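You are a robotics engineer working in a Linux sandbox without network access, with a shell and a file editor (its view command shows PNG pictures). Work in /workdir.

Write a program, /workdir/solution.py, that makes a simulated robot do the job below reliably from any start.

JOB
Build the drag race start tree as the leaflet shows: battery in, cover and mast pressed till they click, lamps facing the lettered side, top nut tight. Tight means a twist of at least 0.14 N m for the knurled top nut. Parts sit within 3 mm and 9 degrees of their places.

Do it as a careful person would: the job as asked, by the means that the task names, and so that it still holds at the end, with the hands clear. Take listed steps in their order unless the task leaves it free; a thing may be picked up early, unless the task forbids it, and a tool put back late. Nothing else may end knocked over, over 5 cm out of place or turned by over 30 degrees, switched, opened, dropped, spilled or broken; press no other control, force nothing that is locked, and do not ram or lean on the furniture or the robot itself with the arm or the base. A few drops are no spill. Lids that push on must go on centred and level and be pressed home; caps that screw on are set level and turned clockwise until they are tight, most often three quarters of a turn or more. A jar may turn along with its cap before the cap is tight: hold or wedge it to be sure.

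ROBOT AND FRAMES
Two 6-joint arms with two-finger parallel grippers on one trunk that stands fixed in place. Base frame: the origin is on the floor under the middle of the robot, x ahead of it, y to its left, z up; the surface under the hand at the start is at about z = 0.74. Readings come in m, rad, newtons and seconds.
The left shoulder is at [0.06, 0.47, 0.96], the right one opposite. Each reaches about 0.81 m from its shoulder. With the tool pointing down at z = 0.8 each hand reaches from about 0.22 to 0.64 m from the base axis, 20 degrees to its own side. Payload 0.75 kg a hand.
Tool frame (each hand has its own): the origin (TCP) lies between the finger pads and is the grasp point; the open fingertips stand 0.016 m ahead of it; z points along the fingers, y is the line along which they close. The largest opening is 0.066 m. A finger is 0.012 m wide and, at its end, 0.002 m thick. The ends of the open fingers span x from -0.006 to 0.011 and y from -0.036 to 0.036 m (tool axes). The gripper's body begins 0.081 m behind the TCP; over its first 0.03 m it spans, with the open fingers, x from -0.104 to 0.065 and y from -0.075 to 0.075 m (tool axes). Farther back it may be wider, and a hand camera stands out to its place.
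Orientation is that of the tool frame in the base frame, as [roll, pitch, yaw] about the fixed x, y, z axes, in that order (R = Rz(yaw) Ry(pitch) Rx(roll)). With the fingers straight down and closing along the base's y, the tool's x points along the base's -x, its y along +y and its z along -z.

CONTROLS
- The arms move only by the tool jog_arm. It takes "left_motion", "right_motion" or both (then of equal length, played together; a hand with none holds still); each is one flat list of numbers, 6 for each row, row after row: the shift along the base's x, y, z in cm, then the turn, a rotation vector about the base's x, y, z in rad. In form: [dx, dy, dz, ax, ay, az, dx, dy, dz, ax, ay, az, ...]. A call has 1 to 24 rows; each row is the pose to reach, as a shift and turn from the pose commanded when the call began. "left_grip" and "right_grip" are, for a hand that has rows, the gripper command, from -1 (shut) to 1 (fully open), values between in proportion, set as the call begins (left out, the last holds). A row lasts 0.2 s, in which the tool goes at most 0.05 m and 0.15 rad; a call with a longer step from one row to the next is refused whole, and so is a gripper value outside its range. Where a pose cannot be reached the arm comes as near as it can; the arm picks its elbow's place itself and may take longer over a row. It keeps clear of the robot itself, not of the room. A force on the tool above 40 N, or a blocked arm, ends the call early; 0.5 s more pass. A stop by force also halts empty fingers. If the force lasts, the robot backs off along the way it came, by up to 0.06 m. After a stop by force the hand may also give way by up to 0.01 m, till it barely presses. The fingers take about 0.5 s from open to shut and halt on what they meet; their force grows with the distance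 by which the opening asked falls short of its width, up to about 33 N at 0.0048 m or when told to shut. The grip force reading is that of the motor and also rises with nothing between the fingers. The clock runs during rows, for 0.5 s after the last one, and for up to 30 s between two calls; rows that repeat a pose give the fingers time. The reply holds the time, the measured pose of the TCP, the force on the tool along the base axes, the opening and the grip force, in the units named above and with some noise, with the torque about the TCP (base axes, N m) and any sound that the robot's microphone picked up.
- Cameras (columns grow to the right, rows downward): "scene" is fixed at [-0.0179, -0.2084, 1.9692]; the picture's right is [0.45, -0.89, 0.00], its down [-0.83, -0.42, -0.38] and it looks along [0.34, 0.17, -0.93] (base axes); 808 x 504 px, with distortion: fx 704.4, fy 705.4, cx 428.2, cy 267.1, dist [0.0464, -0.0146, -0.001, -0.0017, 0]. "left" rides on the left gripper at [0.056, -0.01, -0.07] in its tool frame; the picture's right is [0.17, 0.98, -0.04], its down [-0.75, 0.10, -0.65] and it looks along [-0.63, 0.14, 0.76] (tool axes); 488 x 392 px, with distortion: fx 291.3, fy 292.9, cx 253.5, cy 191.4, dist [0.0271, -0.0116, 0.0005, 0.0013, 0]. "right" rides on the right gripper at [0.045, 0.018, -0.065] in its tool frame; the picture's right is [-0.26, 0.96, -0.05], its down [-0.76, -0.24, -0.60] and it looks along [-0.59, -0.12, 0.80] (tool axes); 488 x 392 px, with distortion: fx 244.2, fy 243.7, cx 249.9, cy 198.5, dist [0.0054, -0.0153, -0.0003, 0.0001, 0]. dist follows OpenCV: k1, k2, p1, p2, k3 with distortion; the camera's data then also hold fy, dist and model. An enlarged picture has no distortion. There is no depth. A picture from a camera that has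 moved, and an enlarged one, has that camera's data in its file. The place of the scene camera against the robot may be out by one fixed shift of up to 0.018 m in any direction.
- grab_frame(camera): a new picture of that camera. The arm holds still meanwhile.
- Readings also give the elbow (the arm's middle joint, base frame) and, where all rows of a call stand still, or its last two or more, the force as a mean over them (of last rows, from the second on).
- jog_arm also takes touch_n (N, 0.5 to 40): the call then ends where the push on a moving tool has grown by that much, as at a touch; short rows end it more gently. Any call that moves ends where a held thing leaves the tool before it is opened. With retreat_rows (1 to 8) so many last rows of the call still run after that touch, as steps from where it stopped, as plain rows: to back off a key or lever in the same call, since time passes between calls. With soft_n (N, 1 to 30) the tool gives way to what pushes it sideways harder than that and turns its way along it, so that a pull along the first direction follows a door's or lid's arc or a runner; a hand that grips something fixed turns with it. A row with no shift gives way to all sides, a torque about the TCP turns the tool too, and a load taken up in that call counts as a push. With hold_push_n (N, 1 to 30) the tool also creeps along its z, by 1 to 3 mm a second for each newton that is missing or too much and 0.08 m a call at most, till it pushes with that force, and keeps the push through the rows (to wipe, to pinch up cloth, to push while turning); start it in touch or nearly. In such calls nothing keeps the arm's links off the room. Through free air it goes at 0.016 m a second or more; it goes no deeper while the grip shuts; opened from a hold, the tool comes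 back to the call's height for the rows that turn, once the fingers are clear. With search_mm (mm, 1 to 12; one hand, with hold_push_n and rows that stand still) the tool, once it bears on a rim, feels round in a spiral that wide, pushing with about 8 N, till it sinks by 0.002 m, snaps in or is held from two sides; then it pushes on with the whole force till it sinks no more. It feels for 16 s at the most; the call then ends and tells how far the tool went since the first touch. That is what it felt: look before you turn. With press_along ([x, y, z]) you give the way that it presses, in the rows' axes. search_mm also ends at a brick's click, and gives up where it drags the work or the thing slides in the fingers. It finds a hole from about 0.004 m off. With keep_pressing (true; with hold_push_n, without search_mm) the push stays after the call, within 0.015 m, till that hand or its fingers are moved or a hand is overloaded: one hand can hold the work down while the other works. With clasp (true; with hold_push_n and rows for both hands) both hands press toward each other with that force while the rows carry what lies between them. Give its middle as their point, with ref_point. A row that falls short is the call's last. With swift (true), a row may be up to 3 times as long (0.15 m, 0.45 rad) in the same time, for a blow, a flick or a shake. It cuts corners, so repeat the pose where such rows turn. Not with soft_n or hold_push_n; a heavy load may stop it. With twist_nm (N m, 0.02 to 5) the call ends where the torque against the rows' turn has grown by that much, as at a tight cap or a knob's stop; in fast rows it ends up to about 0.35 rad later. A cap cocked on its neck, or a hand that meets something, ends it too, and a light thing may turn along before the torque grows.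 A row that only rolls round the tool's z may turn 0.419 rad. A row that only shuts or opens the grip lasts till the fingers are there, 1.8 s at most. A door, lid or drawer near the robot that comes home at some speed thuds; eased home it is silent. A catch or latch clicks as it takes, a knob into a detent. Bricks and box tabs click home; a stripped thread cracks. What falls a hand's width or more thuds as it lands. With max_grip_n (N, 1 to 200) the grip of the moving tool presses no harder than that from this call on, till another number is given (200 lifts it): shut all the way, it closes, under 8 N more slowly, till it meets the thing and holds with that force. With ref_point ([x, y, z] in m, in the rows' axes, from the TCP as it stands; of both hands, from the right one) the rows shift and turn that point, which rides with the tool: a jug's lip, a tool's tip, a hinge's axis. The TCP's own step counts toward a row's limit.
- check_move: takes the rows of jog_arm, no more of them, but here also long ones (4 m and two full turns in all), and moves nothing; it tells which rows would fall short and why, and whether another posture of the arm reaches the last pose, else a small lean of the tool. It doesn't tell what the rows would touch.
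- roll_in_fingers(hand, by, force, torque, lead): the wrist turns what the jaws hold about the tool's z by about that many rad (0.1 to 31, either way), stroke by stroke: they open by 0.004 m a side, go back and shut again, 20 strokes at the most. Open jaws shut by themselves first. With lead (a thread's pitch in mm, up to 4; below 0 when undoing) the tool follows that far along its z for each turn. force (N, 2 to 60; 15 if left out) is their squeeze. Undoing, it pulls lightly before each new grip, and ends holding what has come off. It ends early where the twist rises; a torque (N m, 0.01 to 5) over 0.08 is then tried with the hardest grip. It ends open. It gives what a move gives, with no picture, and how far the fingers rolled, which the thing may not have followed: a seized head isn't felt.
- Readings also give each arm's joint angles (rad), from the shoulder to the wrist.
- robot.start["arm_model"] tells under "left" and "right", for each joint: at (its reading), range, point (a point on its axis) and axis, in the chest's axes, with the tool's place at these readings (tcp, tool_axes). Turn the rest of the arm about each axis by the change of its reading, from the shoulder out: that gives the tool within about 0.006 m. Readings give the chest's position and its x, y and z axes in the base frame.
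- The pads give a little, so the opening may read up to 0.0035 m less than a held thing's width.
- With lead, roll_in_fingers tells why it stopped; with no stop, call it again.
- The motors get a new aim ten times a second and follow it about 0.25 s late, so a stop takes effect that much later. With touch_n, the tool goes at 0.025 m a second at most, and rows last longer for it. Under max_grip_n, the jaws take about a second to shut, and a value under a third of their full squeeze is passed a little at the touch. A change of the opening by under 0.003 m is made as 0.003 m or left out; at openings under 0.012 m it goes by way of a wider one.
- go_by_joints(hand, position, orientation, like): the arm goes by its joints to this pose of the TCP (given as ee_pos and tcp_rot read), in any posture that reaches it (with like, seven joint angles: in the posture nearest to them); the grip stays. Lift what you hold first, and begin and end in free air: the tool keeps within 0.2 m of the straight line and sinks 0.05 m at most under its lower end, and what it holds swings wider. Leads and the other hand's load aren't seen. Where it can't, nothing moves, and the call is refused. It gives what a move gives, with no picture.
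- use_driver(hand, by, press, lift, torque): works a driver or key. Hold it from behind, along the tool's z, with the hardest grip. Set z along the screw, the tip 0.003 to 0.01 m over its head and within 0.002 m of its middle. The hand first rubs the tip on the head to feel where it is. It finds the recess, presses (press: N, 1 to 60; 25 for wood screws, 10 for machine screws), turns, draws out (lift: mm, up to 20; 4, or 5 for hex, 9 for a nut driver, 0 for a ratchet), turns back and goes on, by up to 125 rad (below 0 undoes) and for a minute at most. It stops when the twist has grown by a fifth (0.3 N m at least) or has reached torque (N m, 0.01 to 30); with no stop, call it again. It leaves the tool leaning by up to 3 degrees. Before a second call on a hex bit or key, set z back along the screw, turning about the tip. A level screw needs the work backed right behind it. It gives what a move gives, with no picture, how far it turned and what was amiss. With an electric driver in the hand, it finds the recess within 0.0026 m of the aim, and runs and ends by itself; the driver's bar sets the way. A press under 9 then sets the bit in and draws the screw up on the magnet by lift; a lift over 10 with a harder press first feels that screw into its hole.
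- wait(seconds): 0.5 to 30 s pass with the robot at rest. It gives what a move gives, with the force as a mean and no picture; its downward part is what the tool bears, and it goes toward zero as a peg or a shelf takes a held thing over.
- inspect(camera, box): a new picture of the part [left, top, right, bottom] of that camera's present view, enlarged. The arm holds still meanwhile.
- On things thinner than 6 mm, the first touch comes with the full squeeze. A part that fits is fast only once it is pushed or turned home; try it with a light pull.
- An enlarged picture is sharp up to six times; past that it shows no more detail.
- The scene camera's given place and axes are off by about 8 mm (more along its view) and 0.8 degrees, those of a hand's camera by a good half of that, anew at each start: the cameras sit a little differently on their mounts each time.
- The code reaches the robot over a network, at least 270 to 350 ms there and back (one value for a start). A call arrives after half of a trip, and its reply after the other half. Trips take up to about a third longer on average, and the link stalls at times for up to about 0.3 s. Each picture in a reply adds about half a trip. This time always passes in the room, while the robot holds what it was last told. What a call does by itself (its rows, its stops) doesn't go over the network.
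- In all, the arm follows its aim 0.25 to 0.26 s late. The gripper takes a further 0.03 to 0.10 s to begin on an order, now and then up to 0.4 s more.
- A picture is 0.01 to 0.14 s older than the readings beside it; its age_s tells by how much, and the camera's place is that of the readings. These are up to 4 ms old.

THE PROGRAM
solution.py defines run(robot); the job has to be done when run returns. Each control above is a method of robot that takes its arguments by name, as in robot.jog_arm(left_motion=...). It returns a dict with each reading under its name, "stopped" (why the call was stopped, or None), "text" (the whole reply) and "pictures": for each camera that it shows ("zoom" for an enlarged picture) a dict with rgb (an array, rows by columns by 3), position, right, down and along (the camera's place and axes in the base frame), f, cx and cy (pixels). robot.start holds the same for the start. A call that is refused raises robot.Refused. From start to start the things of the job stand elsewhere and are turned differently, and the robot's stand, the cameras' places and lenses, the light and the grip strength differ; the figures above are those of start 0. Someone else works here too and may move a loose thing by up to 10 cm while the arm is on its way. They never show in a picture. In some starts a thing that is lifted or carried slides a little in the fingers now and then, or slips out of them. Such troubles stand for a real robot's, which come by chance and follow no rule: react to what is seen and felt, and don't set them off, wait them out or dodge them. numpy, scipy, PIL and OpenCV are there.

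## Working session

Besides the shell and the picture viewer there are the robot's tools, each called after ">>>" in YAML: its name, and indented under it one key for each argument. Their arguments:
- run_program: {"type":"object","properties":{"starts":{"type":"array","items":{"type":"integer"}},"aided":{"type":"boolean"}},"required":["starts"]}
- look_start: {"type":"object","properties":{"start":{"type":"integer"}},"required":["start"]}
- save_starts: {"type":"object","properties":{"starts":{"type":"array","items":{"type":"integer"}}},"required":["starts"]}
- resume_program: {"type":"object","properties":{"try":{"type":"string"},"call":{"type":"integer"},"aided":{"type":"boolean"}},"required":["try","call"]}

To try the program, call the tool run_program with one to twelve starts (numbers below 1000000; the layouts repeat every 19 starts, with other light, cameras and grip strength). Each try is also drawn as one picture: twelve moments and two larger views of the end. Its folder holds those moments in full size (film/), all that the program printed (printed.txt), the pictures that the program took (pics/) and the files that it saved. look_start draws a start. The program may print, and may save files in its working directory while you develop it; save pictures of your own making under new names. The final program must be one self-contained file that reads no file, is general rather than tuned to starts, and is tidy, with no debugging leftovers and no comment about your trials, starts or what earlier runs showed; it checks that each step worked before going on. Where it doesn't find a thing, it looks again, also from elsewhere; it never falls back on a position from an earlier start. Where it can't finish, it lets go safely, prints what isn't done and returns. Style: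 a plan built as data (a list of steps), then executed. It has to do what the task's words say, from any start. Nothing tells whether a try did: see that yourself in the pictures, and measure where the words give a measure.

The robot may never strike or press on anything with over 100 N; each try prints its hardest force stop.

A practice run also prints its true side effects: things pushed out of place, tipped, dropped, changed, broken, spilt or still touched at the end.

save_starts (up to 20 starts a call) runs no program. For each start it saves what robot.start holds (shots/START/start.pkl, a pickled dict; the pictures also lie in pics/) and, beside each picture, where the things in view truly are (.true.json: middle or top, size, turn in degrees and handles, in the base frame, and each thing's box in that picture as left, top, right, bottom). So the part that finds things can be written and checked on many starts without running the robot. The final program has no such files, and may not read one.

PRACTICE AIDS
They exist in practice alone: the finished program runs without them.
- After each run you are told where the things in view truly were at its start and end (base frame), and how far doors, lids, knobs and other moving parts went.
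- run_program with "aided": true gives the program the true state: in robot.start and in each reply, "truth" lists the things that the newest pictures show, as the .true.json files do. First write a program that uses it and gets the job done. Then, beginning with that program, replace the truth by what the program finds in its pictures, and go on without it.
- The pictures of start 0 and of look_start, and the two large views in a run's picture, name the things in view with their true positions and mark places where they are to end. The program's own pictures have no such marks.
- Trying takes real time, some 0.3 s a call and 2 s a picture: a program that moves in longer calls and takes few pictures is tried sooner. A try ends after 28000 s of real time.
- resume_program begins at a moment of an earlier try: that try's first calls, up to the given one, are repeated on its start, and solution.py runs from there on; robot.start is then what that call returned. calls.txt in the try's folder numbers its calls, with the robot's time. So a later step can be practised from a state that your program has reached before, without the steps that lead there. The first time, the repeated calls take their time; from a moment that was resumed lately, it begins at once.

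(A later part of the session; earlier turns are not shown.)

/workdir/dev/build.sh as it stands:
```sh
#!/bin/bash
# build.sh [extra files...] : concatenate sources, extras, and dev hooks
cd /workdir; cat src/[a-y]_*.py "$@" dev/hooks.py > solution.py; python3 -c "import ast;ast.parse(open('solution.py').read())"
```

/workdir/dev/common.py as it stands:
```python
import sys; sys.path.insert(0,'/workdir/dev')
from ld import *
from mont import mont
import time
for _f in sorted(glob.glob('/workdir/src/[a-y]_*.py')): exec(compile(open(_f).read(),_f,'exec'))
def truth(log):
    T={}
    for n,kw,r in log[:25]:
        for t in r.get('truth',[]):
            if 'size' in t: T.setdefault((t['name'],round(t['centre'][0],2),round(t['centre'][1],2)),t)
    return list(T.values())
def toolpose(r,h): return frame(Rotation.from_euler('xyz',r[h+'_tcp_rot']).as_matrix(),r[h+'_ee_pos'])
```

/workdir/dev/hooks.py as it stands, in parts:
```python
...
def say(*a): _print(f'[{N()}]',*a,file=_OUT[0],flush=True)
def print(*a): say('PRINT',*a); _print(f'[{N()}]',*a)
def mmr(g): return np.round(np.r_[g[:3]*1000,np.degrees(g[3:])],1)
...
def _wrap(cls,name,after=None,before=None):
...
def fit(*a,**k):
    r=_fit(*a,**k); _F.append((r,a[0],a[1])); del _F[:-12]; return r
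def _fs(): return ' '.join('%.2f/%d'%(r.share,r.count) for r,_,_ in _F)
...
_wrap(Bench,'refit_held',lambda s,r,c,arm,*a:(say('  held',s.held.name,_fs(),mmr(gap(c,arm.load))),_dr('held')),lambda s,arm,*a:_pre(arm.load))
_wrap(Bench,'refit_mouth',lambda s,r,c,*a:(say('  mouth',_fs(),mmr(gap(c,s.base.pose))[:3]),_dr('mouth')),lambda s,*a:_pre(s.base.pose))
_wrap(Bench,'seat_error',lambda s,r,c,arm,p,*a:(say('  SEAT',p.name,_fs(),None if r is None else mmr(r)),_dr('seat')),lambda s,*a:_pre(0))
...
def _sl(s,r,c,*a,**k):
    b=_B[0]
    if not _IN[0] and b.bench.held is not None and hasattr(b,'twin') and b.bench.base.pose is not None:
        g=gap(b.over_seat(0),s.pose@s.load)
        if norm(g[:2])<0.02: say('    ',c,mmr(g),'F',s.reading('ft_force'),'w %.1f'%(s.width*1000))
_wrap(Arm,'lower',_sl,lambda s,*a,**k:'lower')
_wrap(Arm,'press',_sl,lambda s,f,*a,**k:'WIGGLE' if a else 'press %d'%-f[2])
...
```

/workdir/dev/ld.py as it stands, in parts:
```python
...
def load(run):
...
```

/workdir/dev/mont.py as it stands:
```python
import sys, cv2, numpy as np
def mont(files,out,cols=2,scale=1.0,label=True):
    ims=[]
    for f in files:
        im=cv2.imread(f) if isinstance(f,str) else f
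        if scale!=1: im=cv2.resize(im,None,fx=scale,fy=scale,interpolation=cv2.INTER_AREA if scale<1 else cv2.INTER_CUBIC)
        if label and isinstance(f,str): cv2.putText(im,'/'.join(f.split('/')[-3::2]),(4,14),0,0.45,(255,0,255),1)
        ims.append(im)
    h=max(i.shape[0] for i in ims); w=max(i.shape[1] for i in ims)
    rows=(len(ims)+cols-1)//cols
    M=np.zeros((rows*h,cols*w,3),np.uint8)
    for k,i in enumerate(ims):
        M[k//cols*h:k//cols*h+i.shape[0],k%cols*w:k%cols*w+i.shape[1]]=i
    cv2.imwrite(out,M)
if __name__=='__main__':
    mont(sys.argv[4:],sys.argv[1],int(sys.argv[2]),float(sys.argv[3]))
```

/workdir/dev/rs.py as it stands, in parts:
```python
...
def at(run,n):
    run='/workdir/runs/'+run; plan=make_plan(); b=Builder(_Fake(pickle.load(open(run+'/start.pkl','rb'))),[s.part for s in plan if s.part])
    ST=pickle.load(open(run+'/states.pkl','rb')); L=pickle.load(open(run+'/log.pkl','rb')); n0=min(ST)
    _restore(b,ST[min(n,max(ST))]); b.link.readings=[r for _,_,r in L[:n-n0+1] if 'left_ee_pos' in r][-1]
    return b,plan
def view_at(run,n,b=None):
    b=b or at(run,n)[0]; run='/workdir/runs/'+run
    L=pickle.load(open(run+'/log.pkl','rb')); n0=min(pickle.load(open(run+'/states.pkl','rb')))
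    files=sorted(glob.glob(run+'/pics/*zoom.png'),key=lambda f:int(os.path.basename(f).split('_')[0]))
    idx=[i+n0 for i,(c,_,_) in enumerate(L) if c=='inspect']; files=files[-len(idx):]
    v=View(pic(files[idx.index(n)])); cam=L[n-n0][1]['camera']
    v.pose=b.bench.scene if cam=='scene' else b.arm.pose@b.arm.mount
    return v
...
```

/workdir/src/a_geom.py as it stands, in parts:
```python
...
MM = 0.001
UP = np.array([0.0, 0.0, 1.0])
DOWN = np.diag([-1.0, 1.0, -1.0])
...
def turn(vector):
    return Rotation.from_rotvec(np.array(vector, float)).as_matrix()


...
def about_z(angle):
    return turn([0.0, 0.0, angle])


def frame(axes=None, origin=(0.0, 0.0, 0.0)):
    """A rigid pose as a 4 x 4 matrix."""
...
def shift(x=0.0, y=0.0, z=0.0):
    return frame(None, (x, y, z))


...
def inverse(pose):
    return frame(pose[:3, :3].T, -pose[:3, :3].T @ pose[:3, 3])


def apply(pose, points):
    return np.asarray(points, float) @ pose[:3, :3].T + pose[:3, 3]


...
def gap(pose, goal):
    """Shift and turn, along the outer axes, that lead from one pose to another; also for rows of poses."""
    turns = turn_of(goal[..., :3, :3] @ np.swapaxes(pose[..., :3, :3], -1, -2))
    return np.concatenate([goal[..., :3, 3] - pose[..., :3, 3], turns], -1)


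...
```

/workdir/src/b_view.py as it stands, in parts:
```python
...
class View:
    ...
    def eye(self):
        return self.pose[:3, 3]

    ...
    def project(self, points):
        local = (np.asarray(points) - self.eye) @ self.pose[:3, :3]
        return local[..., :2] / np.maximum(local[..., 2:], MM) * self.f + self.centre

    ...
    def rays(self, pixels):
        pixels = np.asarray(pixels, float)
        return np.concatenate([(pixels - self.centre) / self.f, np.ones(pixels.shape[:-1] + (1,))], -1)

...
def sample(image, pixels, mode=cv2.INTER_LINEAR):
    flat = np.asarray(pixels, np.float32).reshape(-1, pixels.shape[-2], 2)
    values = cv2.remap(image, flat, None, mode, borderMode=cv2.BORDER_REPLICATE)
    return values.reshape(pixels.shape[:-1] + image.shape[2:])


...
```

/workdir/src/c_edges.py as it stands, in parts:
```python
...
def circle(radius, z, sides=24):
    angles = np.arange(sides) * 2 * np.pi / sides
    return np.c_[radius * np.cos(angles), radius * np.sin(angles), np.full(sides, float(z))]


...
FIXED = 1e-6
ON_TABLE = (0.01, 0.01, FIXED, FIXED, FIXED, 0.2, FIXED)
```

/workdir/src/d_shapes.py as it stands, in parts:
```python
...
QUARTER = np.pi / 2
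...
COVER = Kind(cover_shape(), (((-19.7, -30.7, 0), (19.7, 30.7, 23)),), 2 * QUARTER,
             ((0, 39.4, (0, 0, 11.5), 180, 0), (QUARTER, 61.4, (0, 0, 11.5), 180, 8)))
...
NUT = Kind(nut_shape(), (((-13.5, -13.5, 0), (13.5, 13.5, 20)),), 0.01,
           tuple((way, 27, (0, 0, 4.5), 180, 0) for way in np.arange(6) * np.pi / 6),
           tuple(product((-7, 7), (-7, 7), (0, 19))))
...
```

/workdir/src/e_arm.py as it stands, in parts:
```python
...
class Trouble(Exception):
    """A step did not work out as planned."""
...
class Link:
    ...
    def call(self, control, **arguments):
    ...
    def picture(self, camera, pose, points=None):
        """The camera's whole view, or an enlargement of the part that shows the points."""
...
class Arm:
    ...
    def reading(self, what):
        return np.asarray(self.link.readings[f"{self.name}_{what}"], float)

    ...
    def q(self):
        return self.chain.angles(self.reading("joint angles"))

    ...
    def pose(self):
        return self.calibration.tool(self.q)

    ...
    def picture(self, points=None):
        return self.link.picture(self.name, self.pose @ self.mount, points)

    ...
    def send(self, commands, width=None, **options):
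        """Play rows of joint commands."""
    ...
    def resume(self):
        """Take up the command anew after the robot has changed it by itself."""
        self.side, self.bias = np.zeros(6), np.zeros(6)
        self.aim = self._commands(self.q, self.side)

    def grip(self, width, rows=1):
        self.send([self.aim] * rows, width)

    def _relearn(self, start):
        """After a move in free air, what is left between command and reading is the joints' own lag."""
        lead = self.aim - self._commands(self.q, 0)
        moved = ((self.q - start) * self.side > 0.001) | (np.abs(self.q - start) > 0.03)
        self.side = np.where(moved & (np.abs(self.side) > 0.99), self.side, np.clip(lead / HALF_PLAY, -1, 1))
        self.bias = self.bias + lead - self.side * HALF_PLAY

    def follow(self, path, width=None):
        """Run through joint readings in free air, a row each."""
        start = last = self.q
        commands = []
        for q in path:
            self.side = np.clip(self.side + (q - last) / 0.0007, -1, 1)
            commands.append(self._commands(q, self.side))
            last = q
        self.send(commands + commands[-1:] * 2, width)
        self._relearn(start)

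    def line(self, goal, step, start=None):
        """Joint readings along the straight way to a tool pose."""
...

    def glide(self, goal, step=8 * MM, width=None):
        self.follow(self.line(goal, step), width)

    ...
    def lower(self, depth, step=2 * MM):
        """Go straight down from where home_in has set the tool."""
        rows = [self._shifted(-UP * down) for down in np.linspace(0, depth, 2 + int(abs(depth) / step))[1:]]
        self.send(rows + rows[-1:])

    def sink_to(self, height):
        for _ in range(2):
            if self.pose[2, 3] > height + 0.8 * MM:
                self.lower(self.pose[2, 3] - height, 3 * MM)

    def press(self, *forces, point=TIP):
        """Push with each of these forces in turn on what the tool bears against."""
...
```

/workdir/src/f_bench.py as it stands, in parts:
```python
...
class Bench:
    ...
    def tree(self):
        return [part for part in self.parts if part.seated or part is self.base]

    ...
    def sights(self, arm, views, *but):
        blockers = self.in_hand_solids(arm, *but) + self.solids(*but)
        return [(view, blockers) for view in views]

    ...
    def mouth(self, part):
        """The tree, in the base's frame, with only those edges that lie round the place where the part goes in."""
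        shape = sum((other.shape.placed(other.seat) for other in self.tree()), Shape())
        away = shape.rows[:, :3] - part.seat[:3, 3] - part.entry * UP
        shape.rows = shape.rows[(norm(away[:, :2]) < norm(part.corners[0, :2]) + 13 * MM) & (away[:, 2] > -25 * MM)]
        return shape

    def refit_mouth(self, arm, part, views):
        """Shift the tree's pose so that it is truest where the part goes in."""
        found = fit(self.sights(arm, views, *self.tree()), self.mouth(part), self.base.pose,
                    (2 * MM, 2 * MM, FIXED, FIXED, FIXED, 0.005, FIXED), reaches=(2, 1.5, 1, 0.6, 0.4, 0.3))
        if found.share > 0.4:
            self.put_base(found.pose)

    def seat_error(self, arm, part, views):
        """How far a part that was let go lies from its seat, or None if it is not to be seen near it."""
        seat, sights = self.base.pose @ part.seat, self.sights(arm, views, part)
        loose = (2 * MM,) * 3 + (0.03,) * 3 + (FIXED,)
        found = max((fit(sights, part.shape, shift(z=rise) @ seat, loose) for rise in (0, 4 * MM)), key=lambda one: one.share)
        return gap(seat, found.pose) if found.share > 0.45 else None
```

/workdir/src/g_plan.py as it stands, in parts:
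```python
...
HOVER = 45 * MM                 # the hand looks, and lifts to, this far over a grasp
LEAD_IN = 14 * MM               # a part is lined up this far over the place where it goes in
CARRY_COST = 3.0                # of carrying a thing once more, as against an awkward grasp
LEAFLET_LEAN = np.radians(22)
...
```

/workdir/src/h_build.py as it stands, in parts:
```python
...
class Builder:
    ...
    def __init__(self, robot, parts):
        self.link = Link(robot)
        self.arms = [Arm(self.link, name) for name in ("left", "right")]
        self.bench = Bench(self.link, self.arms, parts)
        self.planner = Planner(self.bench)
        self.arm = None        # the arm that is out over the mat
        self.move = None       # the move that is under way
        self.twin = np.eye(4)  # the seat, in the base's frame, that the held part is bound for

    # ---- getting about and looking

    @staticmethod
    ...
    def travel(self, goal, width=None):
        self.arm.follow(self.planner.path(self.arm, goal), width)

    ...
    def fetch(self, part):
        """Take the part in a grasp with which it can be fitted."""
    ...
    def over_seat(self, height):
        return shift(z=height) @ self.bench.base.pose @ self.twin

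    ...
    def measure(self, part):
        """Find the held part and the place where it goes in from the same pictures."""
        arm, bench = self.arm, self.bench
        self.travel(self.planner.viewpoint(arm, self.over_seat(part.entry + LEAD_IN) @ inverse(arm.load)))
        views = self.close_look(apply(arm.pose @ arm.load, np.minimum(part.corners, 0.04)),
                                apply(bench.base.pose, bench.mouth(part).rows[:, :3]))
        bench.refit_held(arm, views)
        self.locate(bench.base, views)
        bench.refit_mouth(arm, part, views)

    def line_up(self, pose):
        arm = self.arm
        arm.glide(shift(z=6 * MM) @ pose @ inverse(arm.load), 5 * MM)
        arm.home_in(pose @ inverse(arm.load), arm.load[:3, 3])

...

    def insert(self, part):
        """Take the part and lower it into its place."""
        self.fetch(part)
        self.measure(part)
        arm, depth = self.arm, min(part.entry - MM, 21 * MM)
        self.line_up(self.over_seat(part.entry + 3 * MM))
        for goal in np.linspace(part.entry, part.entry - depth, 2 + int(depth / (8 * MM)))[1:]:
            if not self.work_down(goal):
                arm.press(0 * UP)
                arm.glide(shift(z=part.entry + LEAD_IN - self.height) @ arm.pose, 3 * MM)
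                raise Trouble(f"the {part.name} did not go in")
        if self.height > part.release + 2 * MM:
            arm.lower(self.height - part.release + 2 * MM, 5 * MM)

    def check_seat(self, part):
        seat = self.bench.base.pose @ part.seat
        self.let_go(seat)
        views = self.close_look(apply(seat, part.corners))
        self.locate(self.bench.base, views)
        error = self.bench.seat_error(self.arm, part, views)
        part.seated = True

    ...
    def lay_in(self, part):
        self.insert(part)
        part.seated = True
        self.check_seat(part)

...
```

>>> resume_program:
  try: "012_start1"
  call: 466
  aided: true

```text
start 1: the program ran to its end; ended at 1242 s after 58 calls; force stops 0; side effects: none; picture: runs/019_start1/film.png
truly, at the start (base frame, m): start tree base middle [0.464, -0.212, 0.768], turned 68.0 degrees; block battery middle [0.264, -0.178, 0.758], turned 173.0 degrees; red lamp pod middle [0.488, -0.027, 0.759], turned -131.0 degrees; green lamp pod middle [0.364, -0.122, 0.759], turned 171.0 degrees; amber lamp pod middle [0.426, 0.048, 0.759], turned -131.0 degrees; amber lamp pod middle [0.307, 0.054, 0.759], turned -141.0 degrees; amber lamp pod middle [0.3, -0.055, 0.759], turned -66.0 degrees; white lamp pod middle [0.353, -0.307, 0.759], turned -1.0 degrees; battery cover middle [0.348, -0.202, 0.76], turned -29.0 degrees; square mast middle [0.429, -0.354, 0.833], turned -100.0 degrees; knurled top nut middle [0.364, -0.024, 0.759], turned 11.0 degrees; boxed car middle [0.328, -0.501, 0.762], turned -68.0 degrees; start tree leaflet middle [0.636, -0.24, 0.88], turned -99.0 degrees; flat teal box left side middle [0.346, -0.666, 0.749], turned to 0.0 degrees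 (shut 90.0, open 0.0); flat teal box left back ear middle [0.435, -0.682, 0.749], turned to 0.0 degrees (shut 90.0, open 0.0); flat teal box left lid wing middle [0.521, -0.706, 0.749], turned to 0.0 degrees (shut 90.0, open 0.0)
truly, at the end (base frame, m): start tree base middle [0.465, -0.213, 0.768], turned 70.0 degrees; red lamp pod middle [0.458, -0.242, 0.797], turned 70.0 degrees; green lamp pod middle [0.459, -0.242, 0.818], turned 70.0 degrees; amber lamp pod middle [0.459, -0.242, 0.839], turned 69.0 degrees; amber lamp pod middle [0.459, -0.242, 0.881], turned 68.0 degrees; amber lamp pod middle [0.458, -0.242, 0.86], turned 69.0 degrees; white lamp pod middle [0.459, -0.242, 0.902], turned 69.0 degrees; battery cover middle [0.479, -0.175, 0.778], turned 70.0 degrees; knurled top nut middle [0.455, -0.241, 0.927], turned -135.0 degrees; start tree leaflet middle [0.636, -0.24, 0.88], turned -99.0 degrees; boxed car middle [0.328, -0.501, 0.762], turned -68.0 degrees; model workshop leaflet middle [0.824, -0.396, 0.88], turned 80.0 degrees
truly, parts that move: flat teal box left side turns from 90 (shut) to 0 (open) degrees: 0 at the start, 0 to 0 on the way, 0 at the end; flat teal box left back ear turns from 90 (shut) to 0 (open) degrees: 0 at the start, 0 to 0 on the way, 0 at the end; flat teal box left lid wing turns from 90 (shut) to 0 (open) degrees: 0 at the start, 0 to 0 on the way, 0 at the end
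[524] END real 381 s cpu 5 s pics 6
```

```bash
cd /workdir && dev/tr | cut -c1-330 | grep -v learn
```

```text
[466] PICK nut right w26 tilt0 cost1.6
[469] refit nut True 0.96/65 [0.2 0.5 0. -0. -0. 4.2]
[472] home_in 2 calls [0.3 -0.6 0. -0.1 -0.1 -0.]
[475] picked w 24.4
[478] held nut 0.87/103 [0.5 -0.2 0.3 -0. -0.1 0.]
[478] refit base True 0.58/1590 [-1.3 0.3 -0. -0. 0. 1.3]
[478] mouth 0.59/639 [0.7 -0.1 -0.]
[487] home_in 8 calls [0.5 0.3 1.2 0.1 -0.2 -0.1]
[488] lower [-0.4 0.7 11.9 0.1 -0.2 -0.1] F [5.2 1.3 10.4] w 24.4
[491] home_in 1 calls [-0.1 0.4 1.7 -0. -0.2 0.1]
[492] lower [0. 1.7 11.6 0.1 -0.4 0.1] F [3.9 2.1 8.3] w 24.4
[496] home_in 2 calls [-0. 0.5 -1.2 -0.2 -0.1 0.3]
[497] lower [-1. 0.9 10.9 -0.2 -0.1 0.3] F [1.2 -0.7 4.6] w 24.4
[505] home_in 6 calls [-0.1 0.3 -0.6 -0.1 0.3 0.1]
[506] lower [0.6 0.9 11.3 0. 0. 0.1] F [6. 0.8 6.3] w 24.4
[510] home_in 2 calls [-0. 0.4 0.3 0. 0.2 -0.]
[511] lower [-0.6 -0.1 11.8 0.1 0.2 -0.] F [1.8 -0.5 6.9] w 24.4
[516] home_in 3 calls [0.5 0.2 1.1 0.2 -0.2 0.]
[517] lower [0.2 0.6 9.5 0.3 -0.3 -0.1] F [1.9 0.6 3.5] w 24.4
[518] lower [0.5 0.4 6.4 0.2 -0.3 -0.] F [1.5 -0.6 2.8] w 24.4
[519] lower [1. 0.2 5. 0.3 -0.5 -0.1] F [7. 2.9 9.] w 24.4
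[521] !roll_in_fingers: None | fingers rolled: 6.004 / strokes: 7
[521] q [0.51 0.59 1.25 0.03 1.31 2.35] [1.6 -0.2 1.5 -1.4 0.3 -145.1] w 65.5 t 1199.6
[522] refit base True 0.71/854 [1.1 -1.7 -0. 0. 0. 1.2]
[522] [('base', [0.465, -0.213, 0.768], 70.0), (' nut', [0.455, -0.241, 0.927], 13.0)]
[523] !roll_in_fingers: the twist at the wrist rose to the torque asked for | fingers rolled: 1.85 / strokes: 4 / stopped: the twist at the wrist rose to the torque asked for
[523] q [0.51 0.59 1.25 0.04 1.32 2.09] [-0.3 -1. 1.9 -2.1 0.8 -132.2] w 59.5 t 1241.5
[524] refit base True 0.65/492 [0.1 0. -0. -0. 0. 0.8]
[524] [('base', [0.465, -0.213, 0.768], 70.0), (' nut', [0.455, -0.241, 0.927], -135.0)]
[524] PRINT END real 381 s cpu 5 s pics 6
```

```bash
cd /workdir && python3 - <<'E'
import json,glob
f=(glob.glob('shots/1/pics/*scene*.true.json')+glob.glob('shots/1/*scene*.true.json'))[0]
d=json.load(open(f)); d=d if isinstance(d,list) else d.get('things',d)
print(set(k for t in d for k in t))
E
ls runs/003_start1/pics/*.png | wc -l; python3 dev/mont.py tmp/m.png 5 0.3 $(ls runs/003_start1/pics/*zoom.png | head -25)
```

```text
{'shut_open', 'tilt', 'pivot', 'name', 'size', 'axis', 'centre', 'now', 'yaw', 'foot_top_z', 'handles', 'box', 'moves'}
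19
```

View /workdir/tmp/m.png

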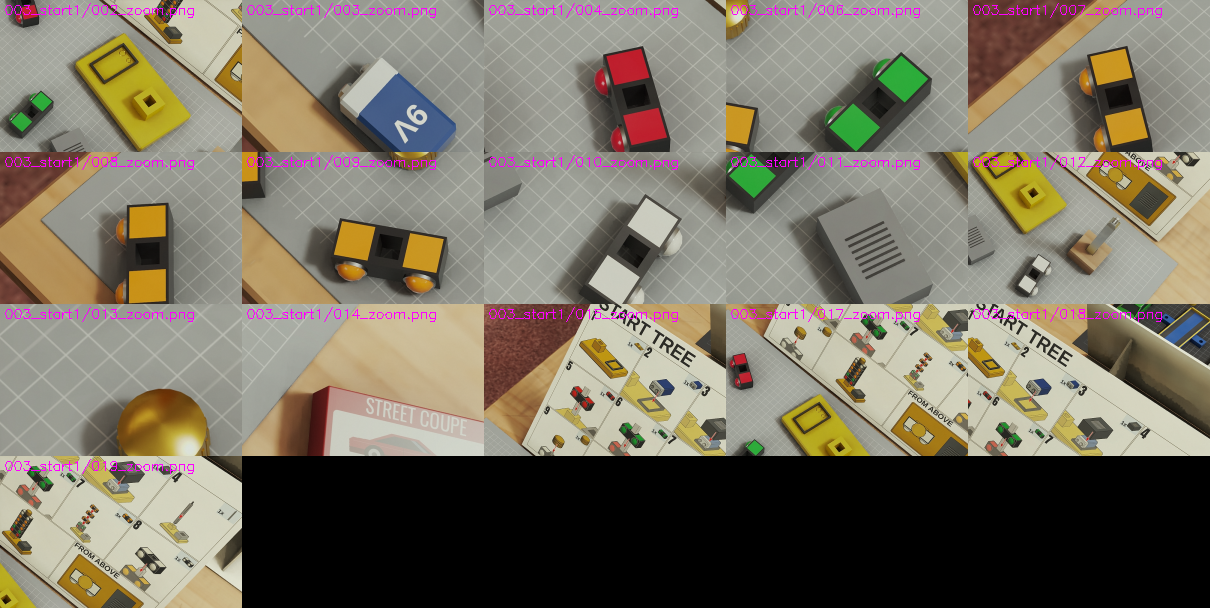

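```bash
cd /workdir && cat > dev/e2.py <<'E'
RESUME=('019_start1',523)
def experiment(b,plan):
    part=plan[-1].part
    arm=b.arm; bench=b.bench
    arm.resume(); bench.held=None
    T0=arm.pose
    arm.glide(shift(z=0.05)@arm.pose)
    part.pose=b.over_seat(0.004); p=part.pose[:3,3]
    b.travel(frame(turn((0,-0.75,0))@DOWN,p+(-0.05,0.03,0.035)))
    arm.picture(); arm.picture(p+np.array(list(product(*[(-0.02,0.02)]*3))))
    say([(t['name'][-9:],t['centre'],t['yaw'],t.get('foot_top_z'),t.get('tilt')) for t in b.link.robot.truth if 'nut' in t['name'] or 'white' in t['name']])
    b.travel(frame(turn((0,-0.5,0))@DOWN,p+(0.03,0.12,-0.02)))
    arm.picture()
    for box in ([0,100,244,296],[122,100,366,296],[244,100,488,296]): b.link.call('inspect',camera='right',box=box)
E
dev/build.sh dev/e2.py
```

```text
(no output)
```

>>> resume_program:
  try: "019_start1"
  call: 523
  aided: true

```text
start 1: the program ran to its end; ended at 1256 s after 9 calls; force stops 0; side effects: none; picture: runs/020_start1/film.png
truly, at the start (base frame, m): start tree base middle [0.464, -0.212, 0.768], turned 68.0 degrees; block battery middle [0.264, -0.178, 0.758], turned 173.0 degrees; red lamp pod middle [0.488, -0.027, 0.759], turned -131.0 degrees; green lamp pod middle [0.364, -0.122, 0.759], turned 171.0 degrees; amber lamp pod middle [0.426, 0.048, 0.759], turned -131.0 degrees; amber lamp pod middle [0.307, 0.054, 0.759], turned -141.0 degrees; amber lamp pod middle [0.3, -0.055, 0.759], turned -66.0 degrees; white lamp pod middle [0.353, -0.307, 0.759], turned -1.0 degrees; battery cover middle [0.348, -0.202, 0.76], turned -29.0 degrees; square mast middle [0.429, -0.354, 0.833], turned -100.0 degrees; knurled top nut middle [0.364, -0.024, 0.759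], turned 11.0 degrees; boxed car middle [0.328, -0.501, 0.762], turned -68.0 degrees; start tree leaflet middle [0.636, -0.24, 0.88], turned -99.0 degrees; flat teal box left side middle [0.346, -0.666, 0.749], turned to 0.0 degrees (shut 90.0, open 0.0); flat teal box left back ear middle [0.435, -0.682, 0.749], turned to 0.0 degrees (shut 90.0, open 0.0); flat teal box left lid wing middle [0.521, -0.706, 0.749], turned to 0.0 degrees (shut 90.0, open 0.0)
truly, at the end (base frame, m): start tree base middle [0.465, -0.213, 0.768], turned 70.0 degrees; red lamp pod middle [0.458, -0.242, 0.797], turned 70.0 degrees; green lamp pod middle [0.459, -0.242, 0.818], turned 70.0 degrees; amber lamp pod middle [0.459, -0.242, 0.839], turned 69.0 degrees; amber lamp pod middle [0.459, -0.242, 0.881], turned 68.0 degrees; amber lamp pod middle [0.458, -0.242, 0.86], turned 69.0 degrees; white lamp pod middle [0.459, -0.242, 0.902], turned 69.0 degrees; battery cover middle [0.479, -0.175, 0.778], turned 70.0 degrees; knurled top nut middle [0.455, -0.241, 0.927], turned -135.0 degrees; start tree leaflet middle [0.636, -0.24, 0.88], turned -99.0 degrees; model workshop leaflet middle [0.824, -0.396, 0.88], turned 80.0 degrees; boxed car middle [0.328, -0.501, 0.762], turned -68.0 degrees
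truly, parts that move: flat teal box left side turns from 90 (shut) to 0 (open) degrees: 0 at the start, 0 to 0 on the way, 0 at the end; flat teal box left back ear turns from 90 (shut) to 0 (open) degrees: 0 at the start, 0 to 0 on the way, 0 at the end; flat teal box left lid wing turns from 90 (shut) to 0 (open) degrees: 0 at the start, 0 to 0 on the way, 0 at the end
[532] END real 11 s cpu 1 s pics 6
```

```bash
cd /workdir && dev/tr | cut -c1-330; R=$(ls -dt runs/* | head -1); python3 dev/mont.py tmp/m.png 3 0.9 $(ls $R/pics/*.png | tail -6)
```

```text
[527] [(' lamp pod', [0.459, -0.242, 0.902], 69.0, [0.891, 0.912], 0), ('d top nut', [0.455, -0.241, 0.927], -135.0, [0.917, 0.937], 0)]
[532] PRINT END real 11 s cpu 1 s pics 6
```

View /workdir/tmp/m.png

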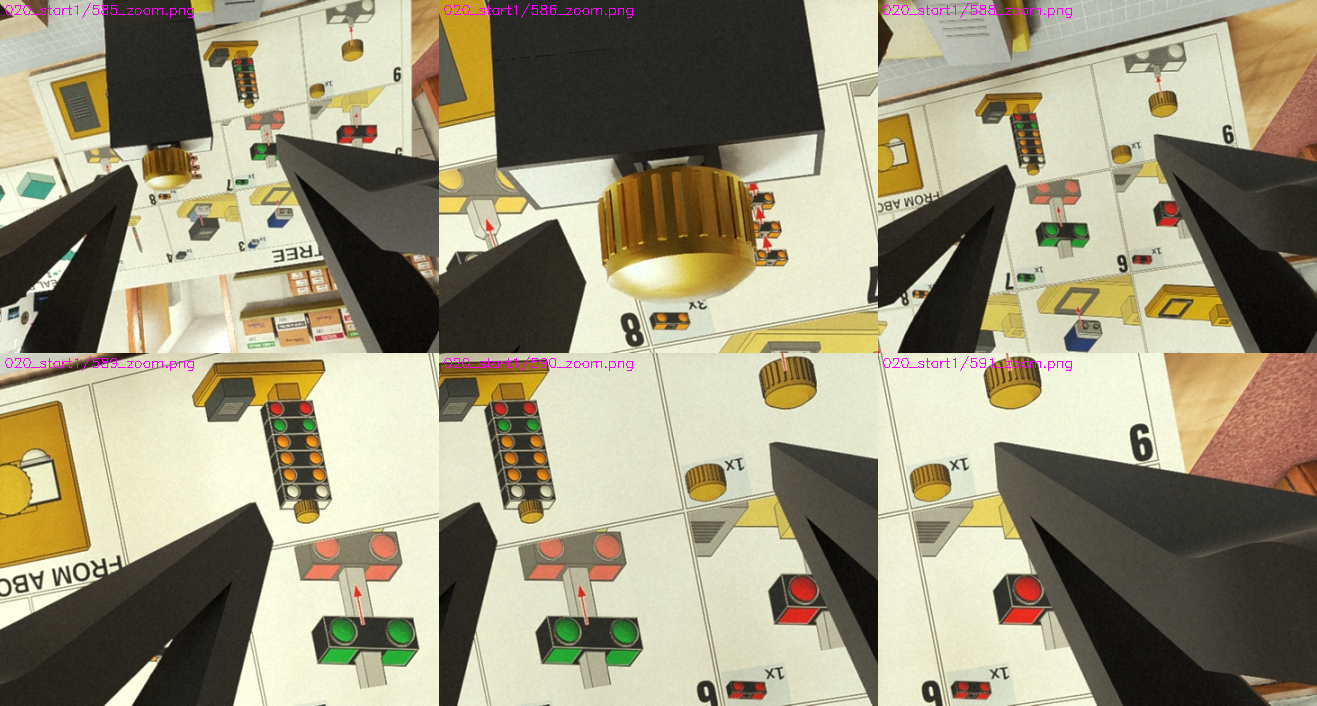

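```bash
cd /workdir && cat > dev/t24.py <<'E'
exec(open('dev/rs.py').read())
b,_=at('020_start1',529); ims=[]
for n in (529,530):
    v=view_at('020_start1',n+1,b)
    L=frame(turn((0,LEAFLET_LEAN,0)),(b.bench.high[0]+0.02,0,0))
    # plane x=0 of L
    def hit(px):
        d=v.rays(np.array(px,float))@v.pose[:3,:3].T; e=apply(inverse(L),v.eye); d=d@L[:3,:3]; return e-d*e[0]/d[0]
    c=hit((325,100) if n==529 else (80,100))
    u,w=np.meshgrid(np.linspace(0.03,-0.03,600),np.linspace(0.042,-0.042,840))
    P=apply(L,c+np.stack([0*u,u,w],-1)); ims.append(sample(v.rgb,v.project(P),cv2.INTER_CUBIC)[:,:,::-1])
mont(ims,'tmp/m.png',2)
E
python3 dev/t24.py
```

```text
(no output)
```

View /workdir/tmp/m.png

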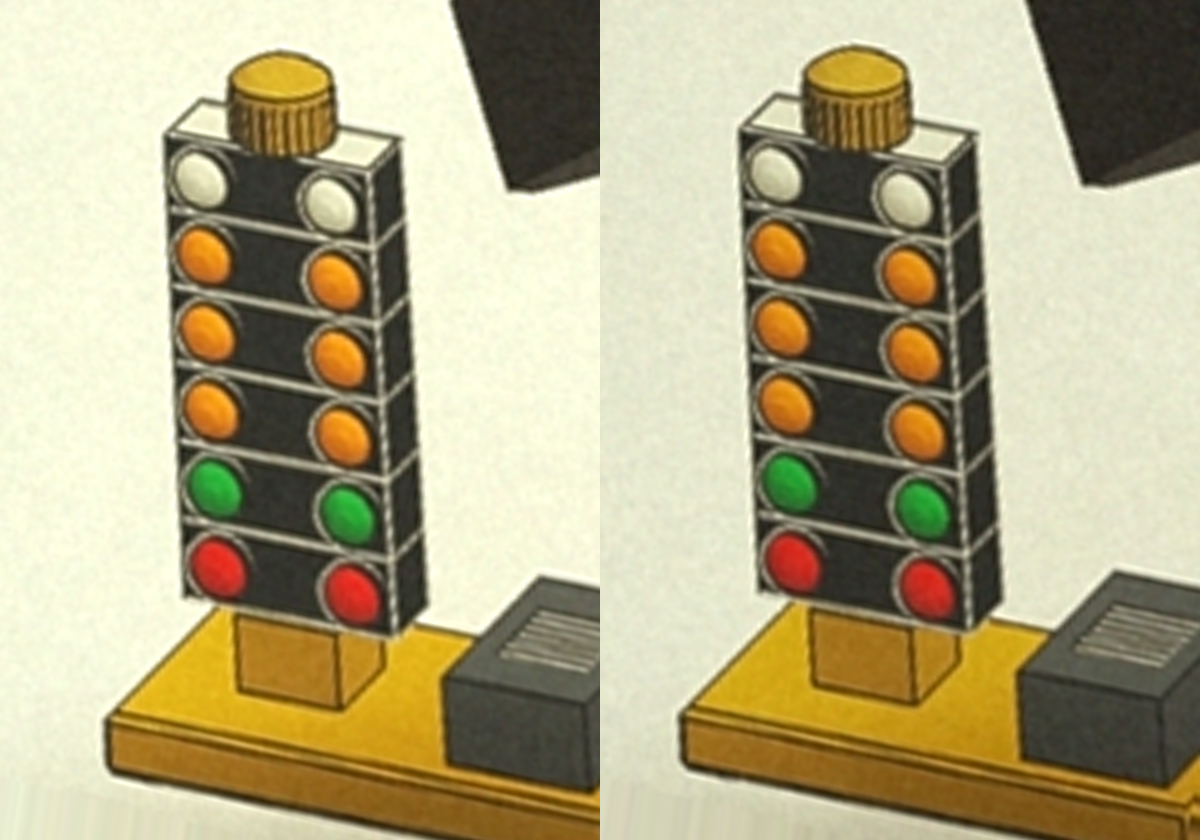

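```bash
cd /workdir && cat > dev/e2.py <<'E'
RESUME=('019_start1',519)
def experiment(b,plan):
    part=plan[-1].part
    arm=b.arm; bench=b.bench; E6=np.eye(6)[5]; total=0
    def roll(a,step): arm.send([arm.aim+E6*x for x in np.linspace(0,a,2+int(abs(a)/step))[1:]]+[arm.aim+E6*a])
    def tr():
        arm.picture(); say([(t['name'][-4:],t['centre'],t['yaw'],t.get('tilt')) for t in b.link.robot.truth if 'nut' in t['name'] or 'tree base' in t['name']])
    for stroke in range(5):
        while arm.q[5]<2.6:
            roll(0.4,0.1); total+=0.4
            lag=(arm.aim-arm.q)[5]*10.4
            say('%.1f'%total,'T %.2f'%lag,'M %.2f'%arm.reading('moment')[2],mmr(gap(b.over_seat(0),arm.pose@arm.load))[:3],'Fz %.0f'%arm.reading('ft_force')[2])
            if lag>0.17: tr()
            if lag>0.4 or total>14: return
        tr()
        arm.grip(0.045,2); roll(-2.9-arm.q[5],0.3); arm.grip(0,3)
E
dev/build.sh dev/e2.py
```

```text
(no output)
```

>>> resume_program:
  try: "019_start1"
  call: 519
  aided: true

```text
start 1: the program ran to its end; ended at 1195 s after 46 calls; force stops 0; side effects: tree nut is still touched; picture: runs/021_start1/film.png
truly, at the start (base frame, m): start tree base middle [0.464, -0.212, 0.768], turned 68.0 degrees; block battery middle [0.264, -0.178, 0.758], turned 173.0 degrees; red lamp pod middle [0.488, -0.027, 0.759], turned -131.0 degrees; green lamp pod middle [0.364, -0.122, 0.759], turned 171.0 degrees; amber lamp pod middle [0.426, 0.048, 0.759], turned -131.0 degrees; amber lamp pod middle [0.307, 0.054, 0.759], turned -141.0 degrees; amber lamp pod middle [0.3, -0.055, 0.759], turned -66.0 degrees; white lamp pod middle [0.353, -0.307, 0.759], turned -1.0 degrees; battery cover middle [0.348, -0.202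, 0.76], turned -29.0 degrees; square mast middle [0.429, -0.354, 0.833], turned -100.0 degrees; knurled top nut middle [0.364, -0.024, 0.759], turned 11.0 degrees; boxed car middle [0.328, -0.501, 0.762], turned -68.0 degrees; start tree leaflet middle [0.636, -0.24, 0.88], turned -99.0 degrees; flat teal box left side middle [0.346, -0.666, 0.749], turned to 0.0 degrees (shut 90.0, open 0.0); flat teal box left back ear middle [0.435, -0.682, 0.749], turned to 0.0 degrees (shut 90.0, open 0.0); flat teal box left lid wing middle [0.521, -0.706, 0.749], turned to 0.0 degrees (shut 90.0, open 0.0)
truly, at the end (base frame, m): start tree base middle [0.462, -0.216, 0.768], turned 63.0 degrees; red lamp pod middle [0.452, -0.244, 0.797], turned 64.0 degrees; green lamp pod middle [0.452, -0.244, 0.818], turned 64.0 degrees; amber lamp pod middle [0.452, -0.244, 0.839], turned 63.0 degrees; amber lamp pod middle [0.452, -0.243, 0.881], turned 62.0 degrees; amber lamp pod middle [0.452, -0.244, 0.86], turned 62.0 degrees; white lamp pod middle [0.452, -0.244, 0.902], turned 63.0 degrees; battery cover middle [0.48, -0.18, 0.778], turned 64.0 degrees; knurled top nut middle [0.449, -0.242, 0.926], turned -84.0 degrees; start tree leaflet middle [0.636, -0.24, 0.88], turned -99.0 degrees; boxed car middle [0.328, -0.501, 0.762], turned -68.0 degrees; model workshop leaflet middle [0.824, -0.396, 0.88], turned 80.0 degrees
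truly, parts that move: flat teal box left side turns from 90 (shut) to 0 (open) degrees: 0 at the start, 0 to 0 on the way, 0 at the end; flat teal box left back ear turns from 90 (shut) to 0 (open) degrees: 0 at the start, 0 to 0 on the way, 0 at the end; flat teal box left lid wing turns from 90 (shut) to 0 (open) degrees: 0 at the start, 0 to 0 on the way, 0 at the end
[565] END real 256 s cpu 1 s pics 5
```

```bash
cd /workdir && dev/tr | cut -c1-230
```

```text
[520] 0.4 T 0.10 M 0.15 [0.9 -0.5 4.4] Fz 8
[521] 0.8 T 0.05 M 0.13 [0.5 -0.7 5.] Fz 8
[522] 1.2 T 0.08 M 0.15 [0.4 -0.8 5.] Fz 8
[523] 1.6 T 0.09 M 0.13 [-0.5 -1.3 4.6] Fz 9
[524] 2.0 T 0.11 M 0.14 [-1.1 -1.6 4.] Fz 8
[525] 2.4 T 0.15 M 0.17 [-1.7 -0.8 4.] Fz 7
[526] 2.8 T 0.13 M 0.15 [-1.9 -0.2 3.4] Fz 6
[527] [('base', [0.464, -0.212, 0.768], 68.0, 0), (' nut', [0.453, -0.239, 0.928], -167.0, 0)]
[531] 3.2 T 0.08 M 0.14 [-3.9 1. -2.3] Fz -0
[532] 3.6 T 0.12 M 0.08 [-3.4 1.4 -2.2] Fz 0
[533] 4.0 T 0.07 M 0.12 [-2.8 2.2 -2.2] Fz -0
[534] 4.4 T 0.07 M 0.14 [-2.2 1.6 -2.3] Fz 0
[535] 4.8 T 0.06 M 0.10 [-0.9 1.2 -2.6] Fz 0
[536] 5.2 T 0.08 M 0.08 [-0.4 0.2 -2.6] Fz 0
[537] 5.6 T 0.10 M 0.16 [-0.7 -0.2 -2.] Fz -0
[538] 6.0 T 0.08 M 0.14 [-1.3 -1.3 -2.] Fz -1
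[539] 6.4 T 0.10 M 0.07 [-3.1 -2.3 -2.] Fz -2
[540] 6.8 T 0.11 M 0.11 [-3. -3.4 -2.] Fz 1
[541] 7.2 T 0.11 M 0.12 [-4.3 -4.1 -2.] Fz 3
[542] 7.6 T 0.08 M 0.14 [-4.9 -4. -2.] Fz 3
[543] 8.0 T 0.10 M 0.10 [-5.2 -4. -2.] Fz 5
[544] 8.4 T 0.10 M 0.09 [-5.6 -4.2 -2.] Fz 4
[545] [('base', [0.462, -0.215, 0.768], 63.0, 0), (' nut', [0.45, -0.241, 0.928], -127.0, 1)]
[549] 8.8 T 0.07 M 0.10 [-3.4 -1.7 -3.7] Fz -0
[550] 9.2 T 0.09 M 0.10 [-3. -2.6 -3.8] Fz 0
[551] 9.6 T 0.04 M 0.14 [-2.7 -3.1 -3.8] Fz 3
[552] 10.0 T 0.06 M 0.12 [-2.9 -3.9 -3.7] Fz 2
[553] 10.4 T 0.04 M 0.14 [-3.1 -4.7 -3.7] Fz 0
[554] 10.8 T 0.06 M 0.13 [-3.9 -4.4 -3.7] Fz 1
[555] 11.2 T 0.10 M 0.13 [-4.5 -4.4 -3.7] Fz 0
[556] 11.6 T 0.16 M 0.16 [-5.1 -4.3 -3.7] Fz -0
[557] 12.0 T 0.19 M 0.14 [-5.5 -4.4 -3.7] Fz 0
[558] [('base', [0.463, -0.215, 0.768], 64.0, 0), (' nut', [0.449, -0.242, 0.926], 31.0, 0)]
[559] 12.4 T 0.15 M 0.13 [-5.4 -3.4 -3.7] Fz -0
[560] 12.8 T 0.17 M 0.14 [-5.5 -3.2 -3.7] Fz -1
[561] [('base', [0.463, -0.216, 0.768], 64.0, 0), (' nut', [0.449, -0.242, 0.926], -15.0, 0)]
[562] 13.2 T 0.17 M 0.09 [-5.2 -2.4 -3.7] Fz 0
[563] [('base', [0.463, -0.216, 0.768], 64.0, 0), (' nut', [0.449, -0.242, 0.926], -38.0, 0)]
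[564] 13.6 T 0.14 M 0.12 [-5.1 -2. -4.] Fz 1
[565] 14.0 T 0.09 M 0.08 [-4.5 -1.6 -4.] Fz 1
[565] PRINT END real 256 s cpu 1 s pics 5
```

```bash
cd /workdir && python3 - <<'E'
import json,glob,numpy as np
from scipy.optimize import linprog
D={}
for s in range(19):
    for f in glob.glob(f'shots/{s}/pics/*.true.json')+glob.glob(f'shots/{s}/*.true.json')+[g for k in range(100,120) if k%19==s for g in glob.glob(f'shots/{k}/**/*.true.json',recursive=True)]:
        d=json.load(open(f))
        for t in (d if isinstance(d,list) else d.get('things',[])):
            k=t['name'].split()[-1]
            if 'size' in t and k in('nut','mast','cover','base','pod','battery'):
                for i in range(3): D[s,k+str(i)]=t['size'][i]*1000
K=sorted(set(k for _,k in D)); n=19+len(K); A=[];b=[]
for (s,k),v in D.items():
    r=np.zeros(n); r[s]=1; r[19+K.index(k)]=1; A+=[r,-r]; b+=[np.log(v+.5),-np.log(v-.5)]
e=np.zeros(n); e[19+K.index('base0')]=1
def rng(i):
    c=np.eye(n)[i]; return [round(float(np.exp(linprog(c*g,A,b,[e],[np.log(140)],bounds=(None,None)).x[i])),3) for g in (1,-1)]
print({k:rng(19+i) for i,k in enumerate(K)}); S={s:rng(s) for s in range(19)}; print(S)
json.dump({s:float(np.mean(v)) for s,v in S.items()},open('tmp/scales.json','w'))
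E
```

```text
{'base0': [140.0, 140.0], 'base1': [79.795, 80.081], 'base2': [37.906, 38.141], 'battery0': [26.357, 26.545], 'battery1': [48.401, 48.591], 'battery2': [17.377, 17.563], 'cover0': [39.033, 39.318], 'cover1': [61.081, 61.217], 'cover2': [22.839, 23.243], 'mast0': [11.97, 12.027], 'mast1': [11.97, 12.027], 'mast2': [158.378, 158.765], 'nut0': [26.818, 27.148], 'nut1': [26.818, 27.148], 'nut2': [19.864, 20.044], 'pod0': [57.838, 58.023], 'pod1': [28.842, 29.251], 'pod2': [20.746, 21.081]}
{0: [1.005, 1.009], 1: [0.996, 1.001], 2: [0.923, 0.925], 3: [0.996, 1.001], 4: [1.039, 1.043], 5: [1.005, 1.007], 6: [0.925, 0.931], 7: [0.982, 0.988], 8: [0.961, 0.968], 9: [0.986, 0.989], 10: [1.032, 1.039], 11: [1.043, 1.046], 12: [1.032, 1.039], 13: [0.939, 0.941], 14: [0.961, 0.968], 15: [0.961, 0.968], 16: [0.957, 0.961], 17: [1.043, 1.046], 18: [0.957, 0.961]}
```

```bash
cd /workdir && cat > dev/t25.py <<'E'
exec(open('dev/rs.py').read()); np.set_printoptions(precision=1)
ims=[]
for run in ('012_start1','016_start1','019_start1'):
  for f in sorted(glob.glob(f'runs/{run}/dbg_*mouth.jpg')):
    n=int(f.split('dbg_')[1][:4])
    if n in (106,120,135,430): continue
    b,_=at(run,n); V=[view_at(run,k,b) for k in (n-1,n)]; B=b.bench; arm=b.arm; part=B.held
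    S=B.sights(arm,V,*B.tree())
    fs=fit(B.sights(arm,V,B.base),B.base.shape,B.base.pose,ON_TABLE[:6]+(0.01,))
    o=[]
    for loose in ((2*MM,2*MM)+(FIXED,)*5,(2*MM,2*MM,FIXED,FIXED,FIXED,0.03,FIXED),(2*MM,2*MM,MM,FIXED,FIXED,0.03,FIXED)):
        r=fit(S,B.mouth(part),B.base.pose,loose,reaches=(2,1.5,1,0.6,0.4,0.3)); M=part.seat@shift(z=part.entry)
        o+=['%.2f'%r.share,mmr(gap(B.base.pose@M,r.pose@M))[[0,1,2,5]]]
    print(n,part.name[:5],'sc %.4f %.2f/%d'%(fs.scale*B.base.scale,fs.share,fs.count),*o)
E
OMP_NUM_THREADS=1 python3 dev/t25.py | sed 's/  */ /g'
```

```text
59 batte sc 0.9959 0.81/322 0.86 [-0. 0. -0. -0.] 0.86 [-0. -0. -0. -0.2] 0.87 [-0.3 0.2 -0.8 -0.1]
92 cover sc 1.0013 0.88/237 0.76 [-0. 0. -0. -0.] 0.77 [ 0. 0.1 -0. -0.1] 0.77 [ 0. 0.1 -0.2 -0.1]
150 cover sc 1.0023 0.88/230 0.78 [-0. 0. -0. -0.] 0.78 [ 0. 0. -0. -0.1] 0.79 [ 0. 0.1 -0.2 -0.1]
189 mast sc 1.0003 0.90/355 0.93 [-0. 0. 0. 0.] 0.93 [-0. 0. 0. 0.] 0.93 [-0. -0. 0.2 0. ]
229 red p sc 1.0000 0.63/56 0.55 [ 0. -0. -0. 0.] 0.59 [ 0. -0. -0. 1.5] 0.58 [-0.1 -0.2 -0.7 1.3]
269 green sc 0.9995 0.83/166 0.66 [0. 0. 0. 0.] 0.66 [-0. 0. 0. 0.] 0.66 [-0. 0. 0.1 0. ]
304 amber sc 0.9996 0.59/46 0.56 [ 0. -0. -0. 0.] 0.58 [ 0. -0.1 -0. 1.5] 0.54 [-0.2 -0.3 -0.8 1.4]
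332 amber sc 1.0034 0.71/167 0.71 [ 0. 0. 0. -0.] 0.71 [ 0. 0. 0. -0.] 0.71 [-0. 0. 0. -0.]
370 amber sc 0.9995 0.76/107 0.64 [ 0.1 0. -0. 0. ] 0.63 [0. 0. 0. 1.4] 0.63 [0. 0. 0.2 1.5]
410 white sc 0.9998 0.77/109 0.65 [ 0. -0. 0. 0.] 0.67 [0. 0. 0. 0.8] 0.67 [0. 0. 0.3 0.9]
448 white sc 1.0002 0.77/117 0.68 [ 0. -0. -0. 0.] 0.68 [0. 0. 0. 1.2] 0.68 [0. 0. 0. 1.2]
484 nut sc 1.0018 0.29/143 0.82 [-0. 0. -0. -0.] 0.83 [ 0. 0. -0. -0.3] 0.84 [ 0.1 0.1 -0.7 -0.3]
479 nut sc 1.0047 0.78/159 0.62 [ 0.1 -0. -0. -0. ] 0.80 [ 0.4 -0.1 -0. -1.2] 0.80 [ 0.5 -0. -0.6 -1.2]
478 nut sc 1.0050 0.72/160 0.63 [ 0.2 -0. -0. -0. ] 0.79 [ 0.3 -0. -0. -1. ] 0.82 [ 0.4 0. -0.7 -1. ]
```

```bash
cd /workdir && python3 - <<'E'
s=open('src/f_bench.py').read()
a=s.index('    def refit_mouth('); b=s.index('    def seat_error(')
s=s[:a]+'''    def mouth_error(self, arm, part, views):
        """How far the place where the part goes in lies from where the tree's pose has it."""
        found = fit(self.sights(arm, views, *self.tree()), self.mouth(part), self.base.pose,
                    (2 * MM, 2 * MM, 0.15 * MM, FIXED, FIXED, 0.03, FIXED), reaches=(2, 1.5, 1, 0.6, 0.4, 0.3))
        place = part.seat[:3, 3] + part.entry * UP
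        return (apply(found.pose, place) - apply(self.base.pose, place)) * (found.share > 0.4)

'''+s[b:]
open('src/f_bench.py','w').write(s)
s=open('src/h_build.py').read()
s=s.replace('''        return shift(z=height) @ self.bench.base.pose @ self.twin''','''        return shift(*self.touch_up + height * UP) @ self.bench.base.pose @ self.twin''')
s=s.replace("        bench.refit_mouth(arm, part, views)\n","        self.touch_up = bench.mouth_error(arm, part, views)\n")
s=s.replace('''that the held part is bound for
''','''that the held part is bound for
        self.touch_up = np.zeros(3)
        self.misses = 0        # how often the held part has failed to go in
''')
a=s.index('    def insert(self, part):'); b=s.index('    def check_seat(')
s=s[:a]+'''    def straight_in(self, part):
        depth = min(part.entry - MM, 6 * MM if part.kind is NUT else 21 * MM)
        self.line_up(self.over_seat(part.entry + 3 * MM))
        return all(map(self.work_down, np.linspace(part.entry, part.entry - depth, 2 + int(depth / (8 * MM)))[1:]))

    def corner_first(self, part):
        """Hook one corner of the cover over the rim, draw it against the rim's corner, and lay the cover down."""
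        arm = self.arm
        out = about_z(self.misses * QUARTER) @ (1, 1, 0)
        corner = out * (part.corners.max(0) - 3 * MM)
        lean = shift(*corner) @ frame(turn((-0.06 * out[1], 0.1 * out[0], 0))) @ shift(*-corner)
        self.line_up(self.over_seat(20 * MM) @ shift(*1.6 * MM * out) @ lean)
        arm.sink_to((self.over_seat(2.6 * MM) @ lean @ inverse(arm.load))[2, 3])
        arm.glide(arm.pose @ arm.load @ inverse(lean) @ shift(*-4.5 * MM * out) @ lean @ inverse(arm.load), MM, touching=True)
        arm.lower(3 * MM, MM)
        arm.glide(self.over_seat(-MM) @ shift(*-MM * out) @ inverse(arm.load), MM, touching=True)
        return self.height < 2.8 * MM

    def insert(self, part):
        """Take the part and lower it into its place, aiming a little wider after each miss."""
        self.fetch(part)
        arm, way_in = self.arm, self.corner_first if part.kind is COVER else self.straight_in
        for _ in range(3):
            self.measure(part)
            self.touch_up += about_z(2.4 * self.misses) @ (0.4 * MM * np.sqrt(self.misses % 12), 0, 0)
            if way_in(part):
                return
            self.misses += 1
            arm.press(0 * UP)
            arm.glide(shift(z=part.entry + LEAD_IN - self.height) @ arm.pose, 3 * MM)
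        raise Trouble(f"the {part.name} did not go in")

'''+s[b:]
s=s.replace('''        self.insert(part)
        part.seated = True''','''        self.insert(part)
        self.arm.lower(self.height - part.release + 2 * MM, 5 * MM)
        part.seated = True''')
open('src/h_build.py','w').write(s)
s=open('src/e_arm.py').read()
s=s.replace('''    def follow(self, path, width=None):
        """Run through joint readings in free air, a row each."""''','''    def follow(self, path, width=None, touching=False):
        """Run through joint readings, a row each."""''').replace('''        self._relearn(start)

    def line''','''        if not touching:
            self._relearn(start)

    def line''').replace('''step=8 * MM, width=None):
        self.follow(self.line(goal, step), width)''','''step=8 * MM, touching=False):
        self.follow(self.line(goal, step), touching=touching)''')
open('src/e_arm.py','w').write(s)
s=open('dev/hooks.py').read()
s=s.replace("_wrap(Bench,'refit_mouth',lambda s,r,c,*a:(say('  mouth',_fs(),mmr(gap(c,s.base.pose))[:3])","_wrap(Bench,'mouth_error',lambda s,r,c,*a:(say('  mouth',_fs(),np.round(r*1000,1))")
s=s.replace("_wrap(Arm,'lower',","_wrap(Arm,'glide',lambda s,r,c,*a,**k:_sl(s,r,'glide') if k.get('touching') else None)\n_wrap(Arm,'lower',")
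open('dev/hooks.py','w').write(s)
E
sed -i 's/^LEAD_IN = 14 \* MM /LEAD_IN = 17 * MM /' src/g_plan.py
cat > dev/e1.py <<'E'
RESUME=('012_start1',97)
def experiment(b,plan):
    arm=b.arm; bench=b.bench; part=bench.held
    for k in range(8):
        arm.press(0*UP)
        arm.glide(shift(z=0.024-b.height)@arm.pose,3*MM)
        b.measure(part); b.misses=k
        off=circle(0.8*MM,0,8)[(3*k)%8]*(k>3); b.touch_up+=off
        say('RESULT',k,b.corner_first(part),off*1000)
        if b.link.clicks: break
E
dev/build.sh dev/e1.py
```

```text
(no output)
```

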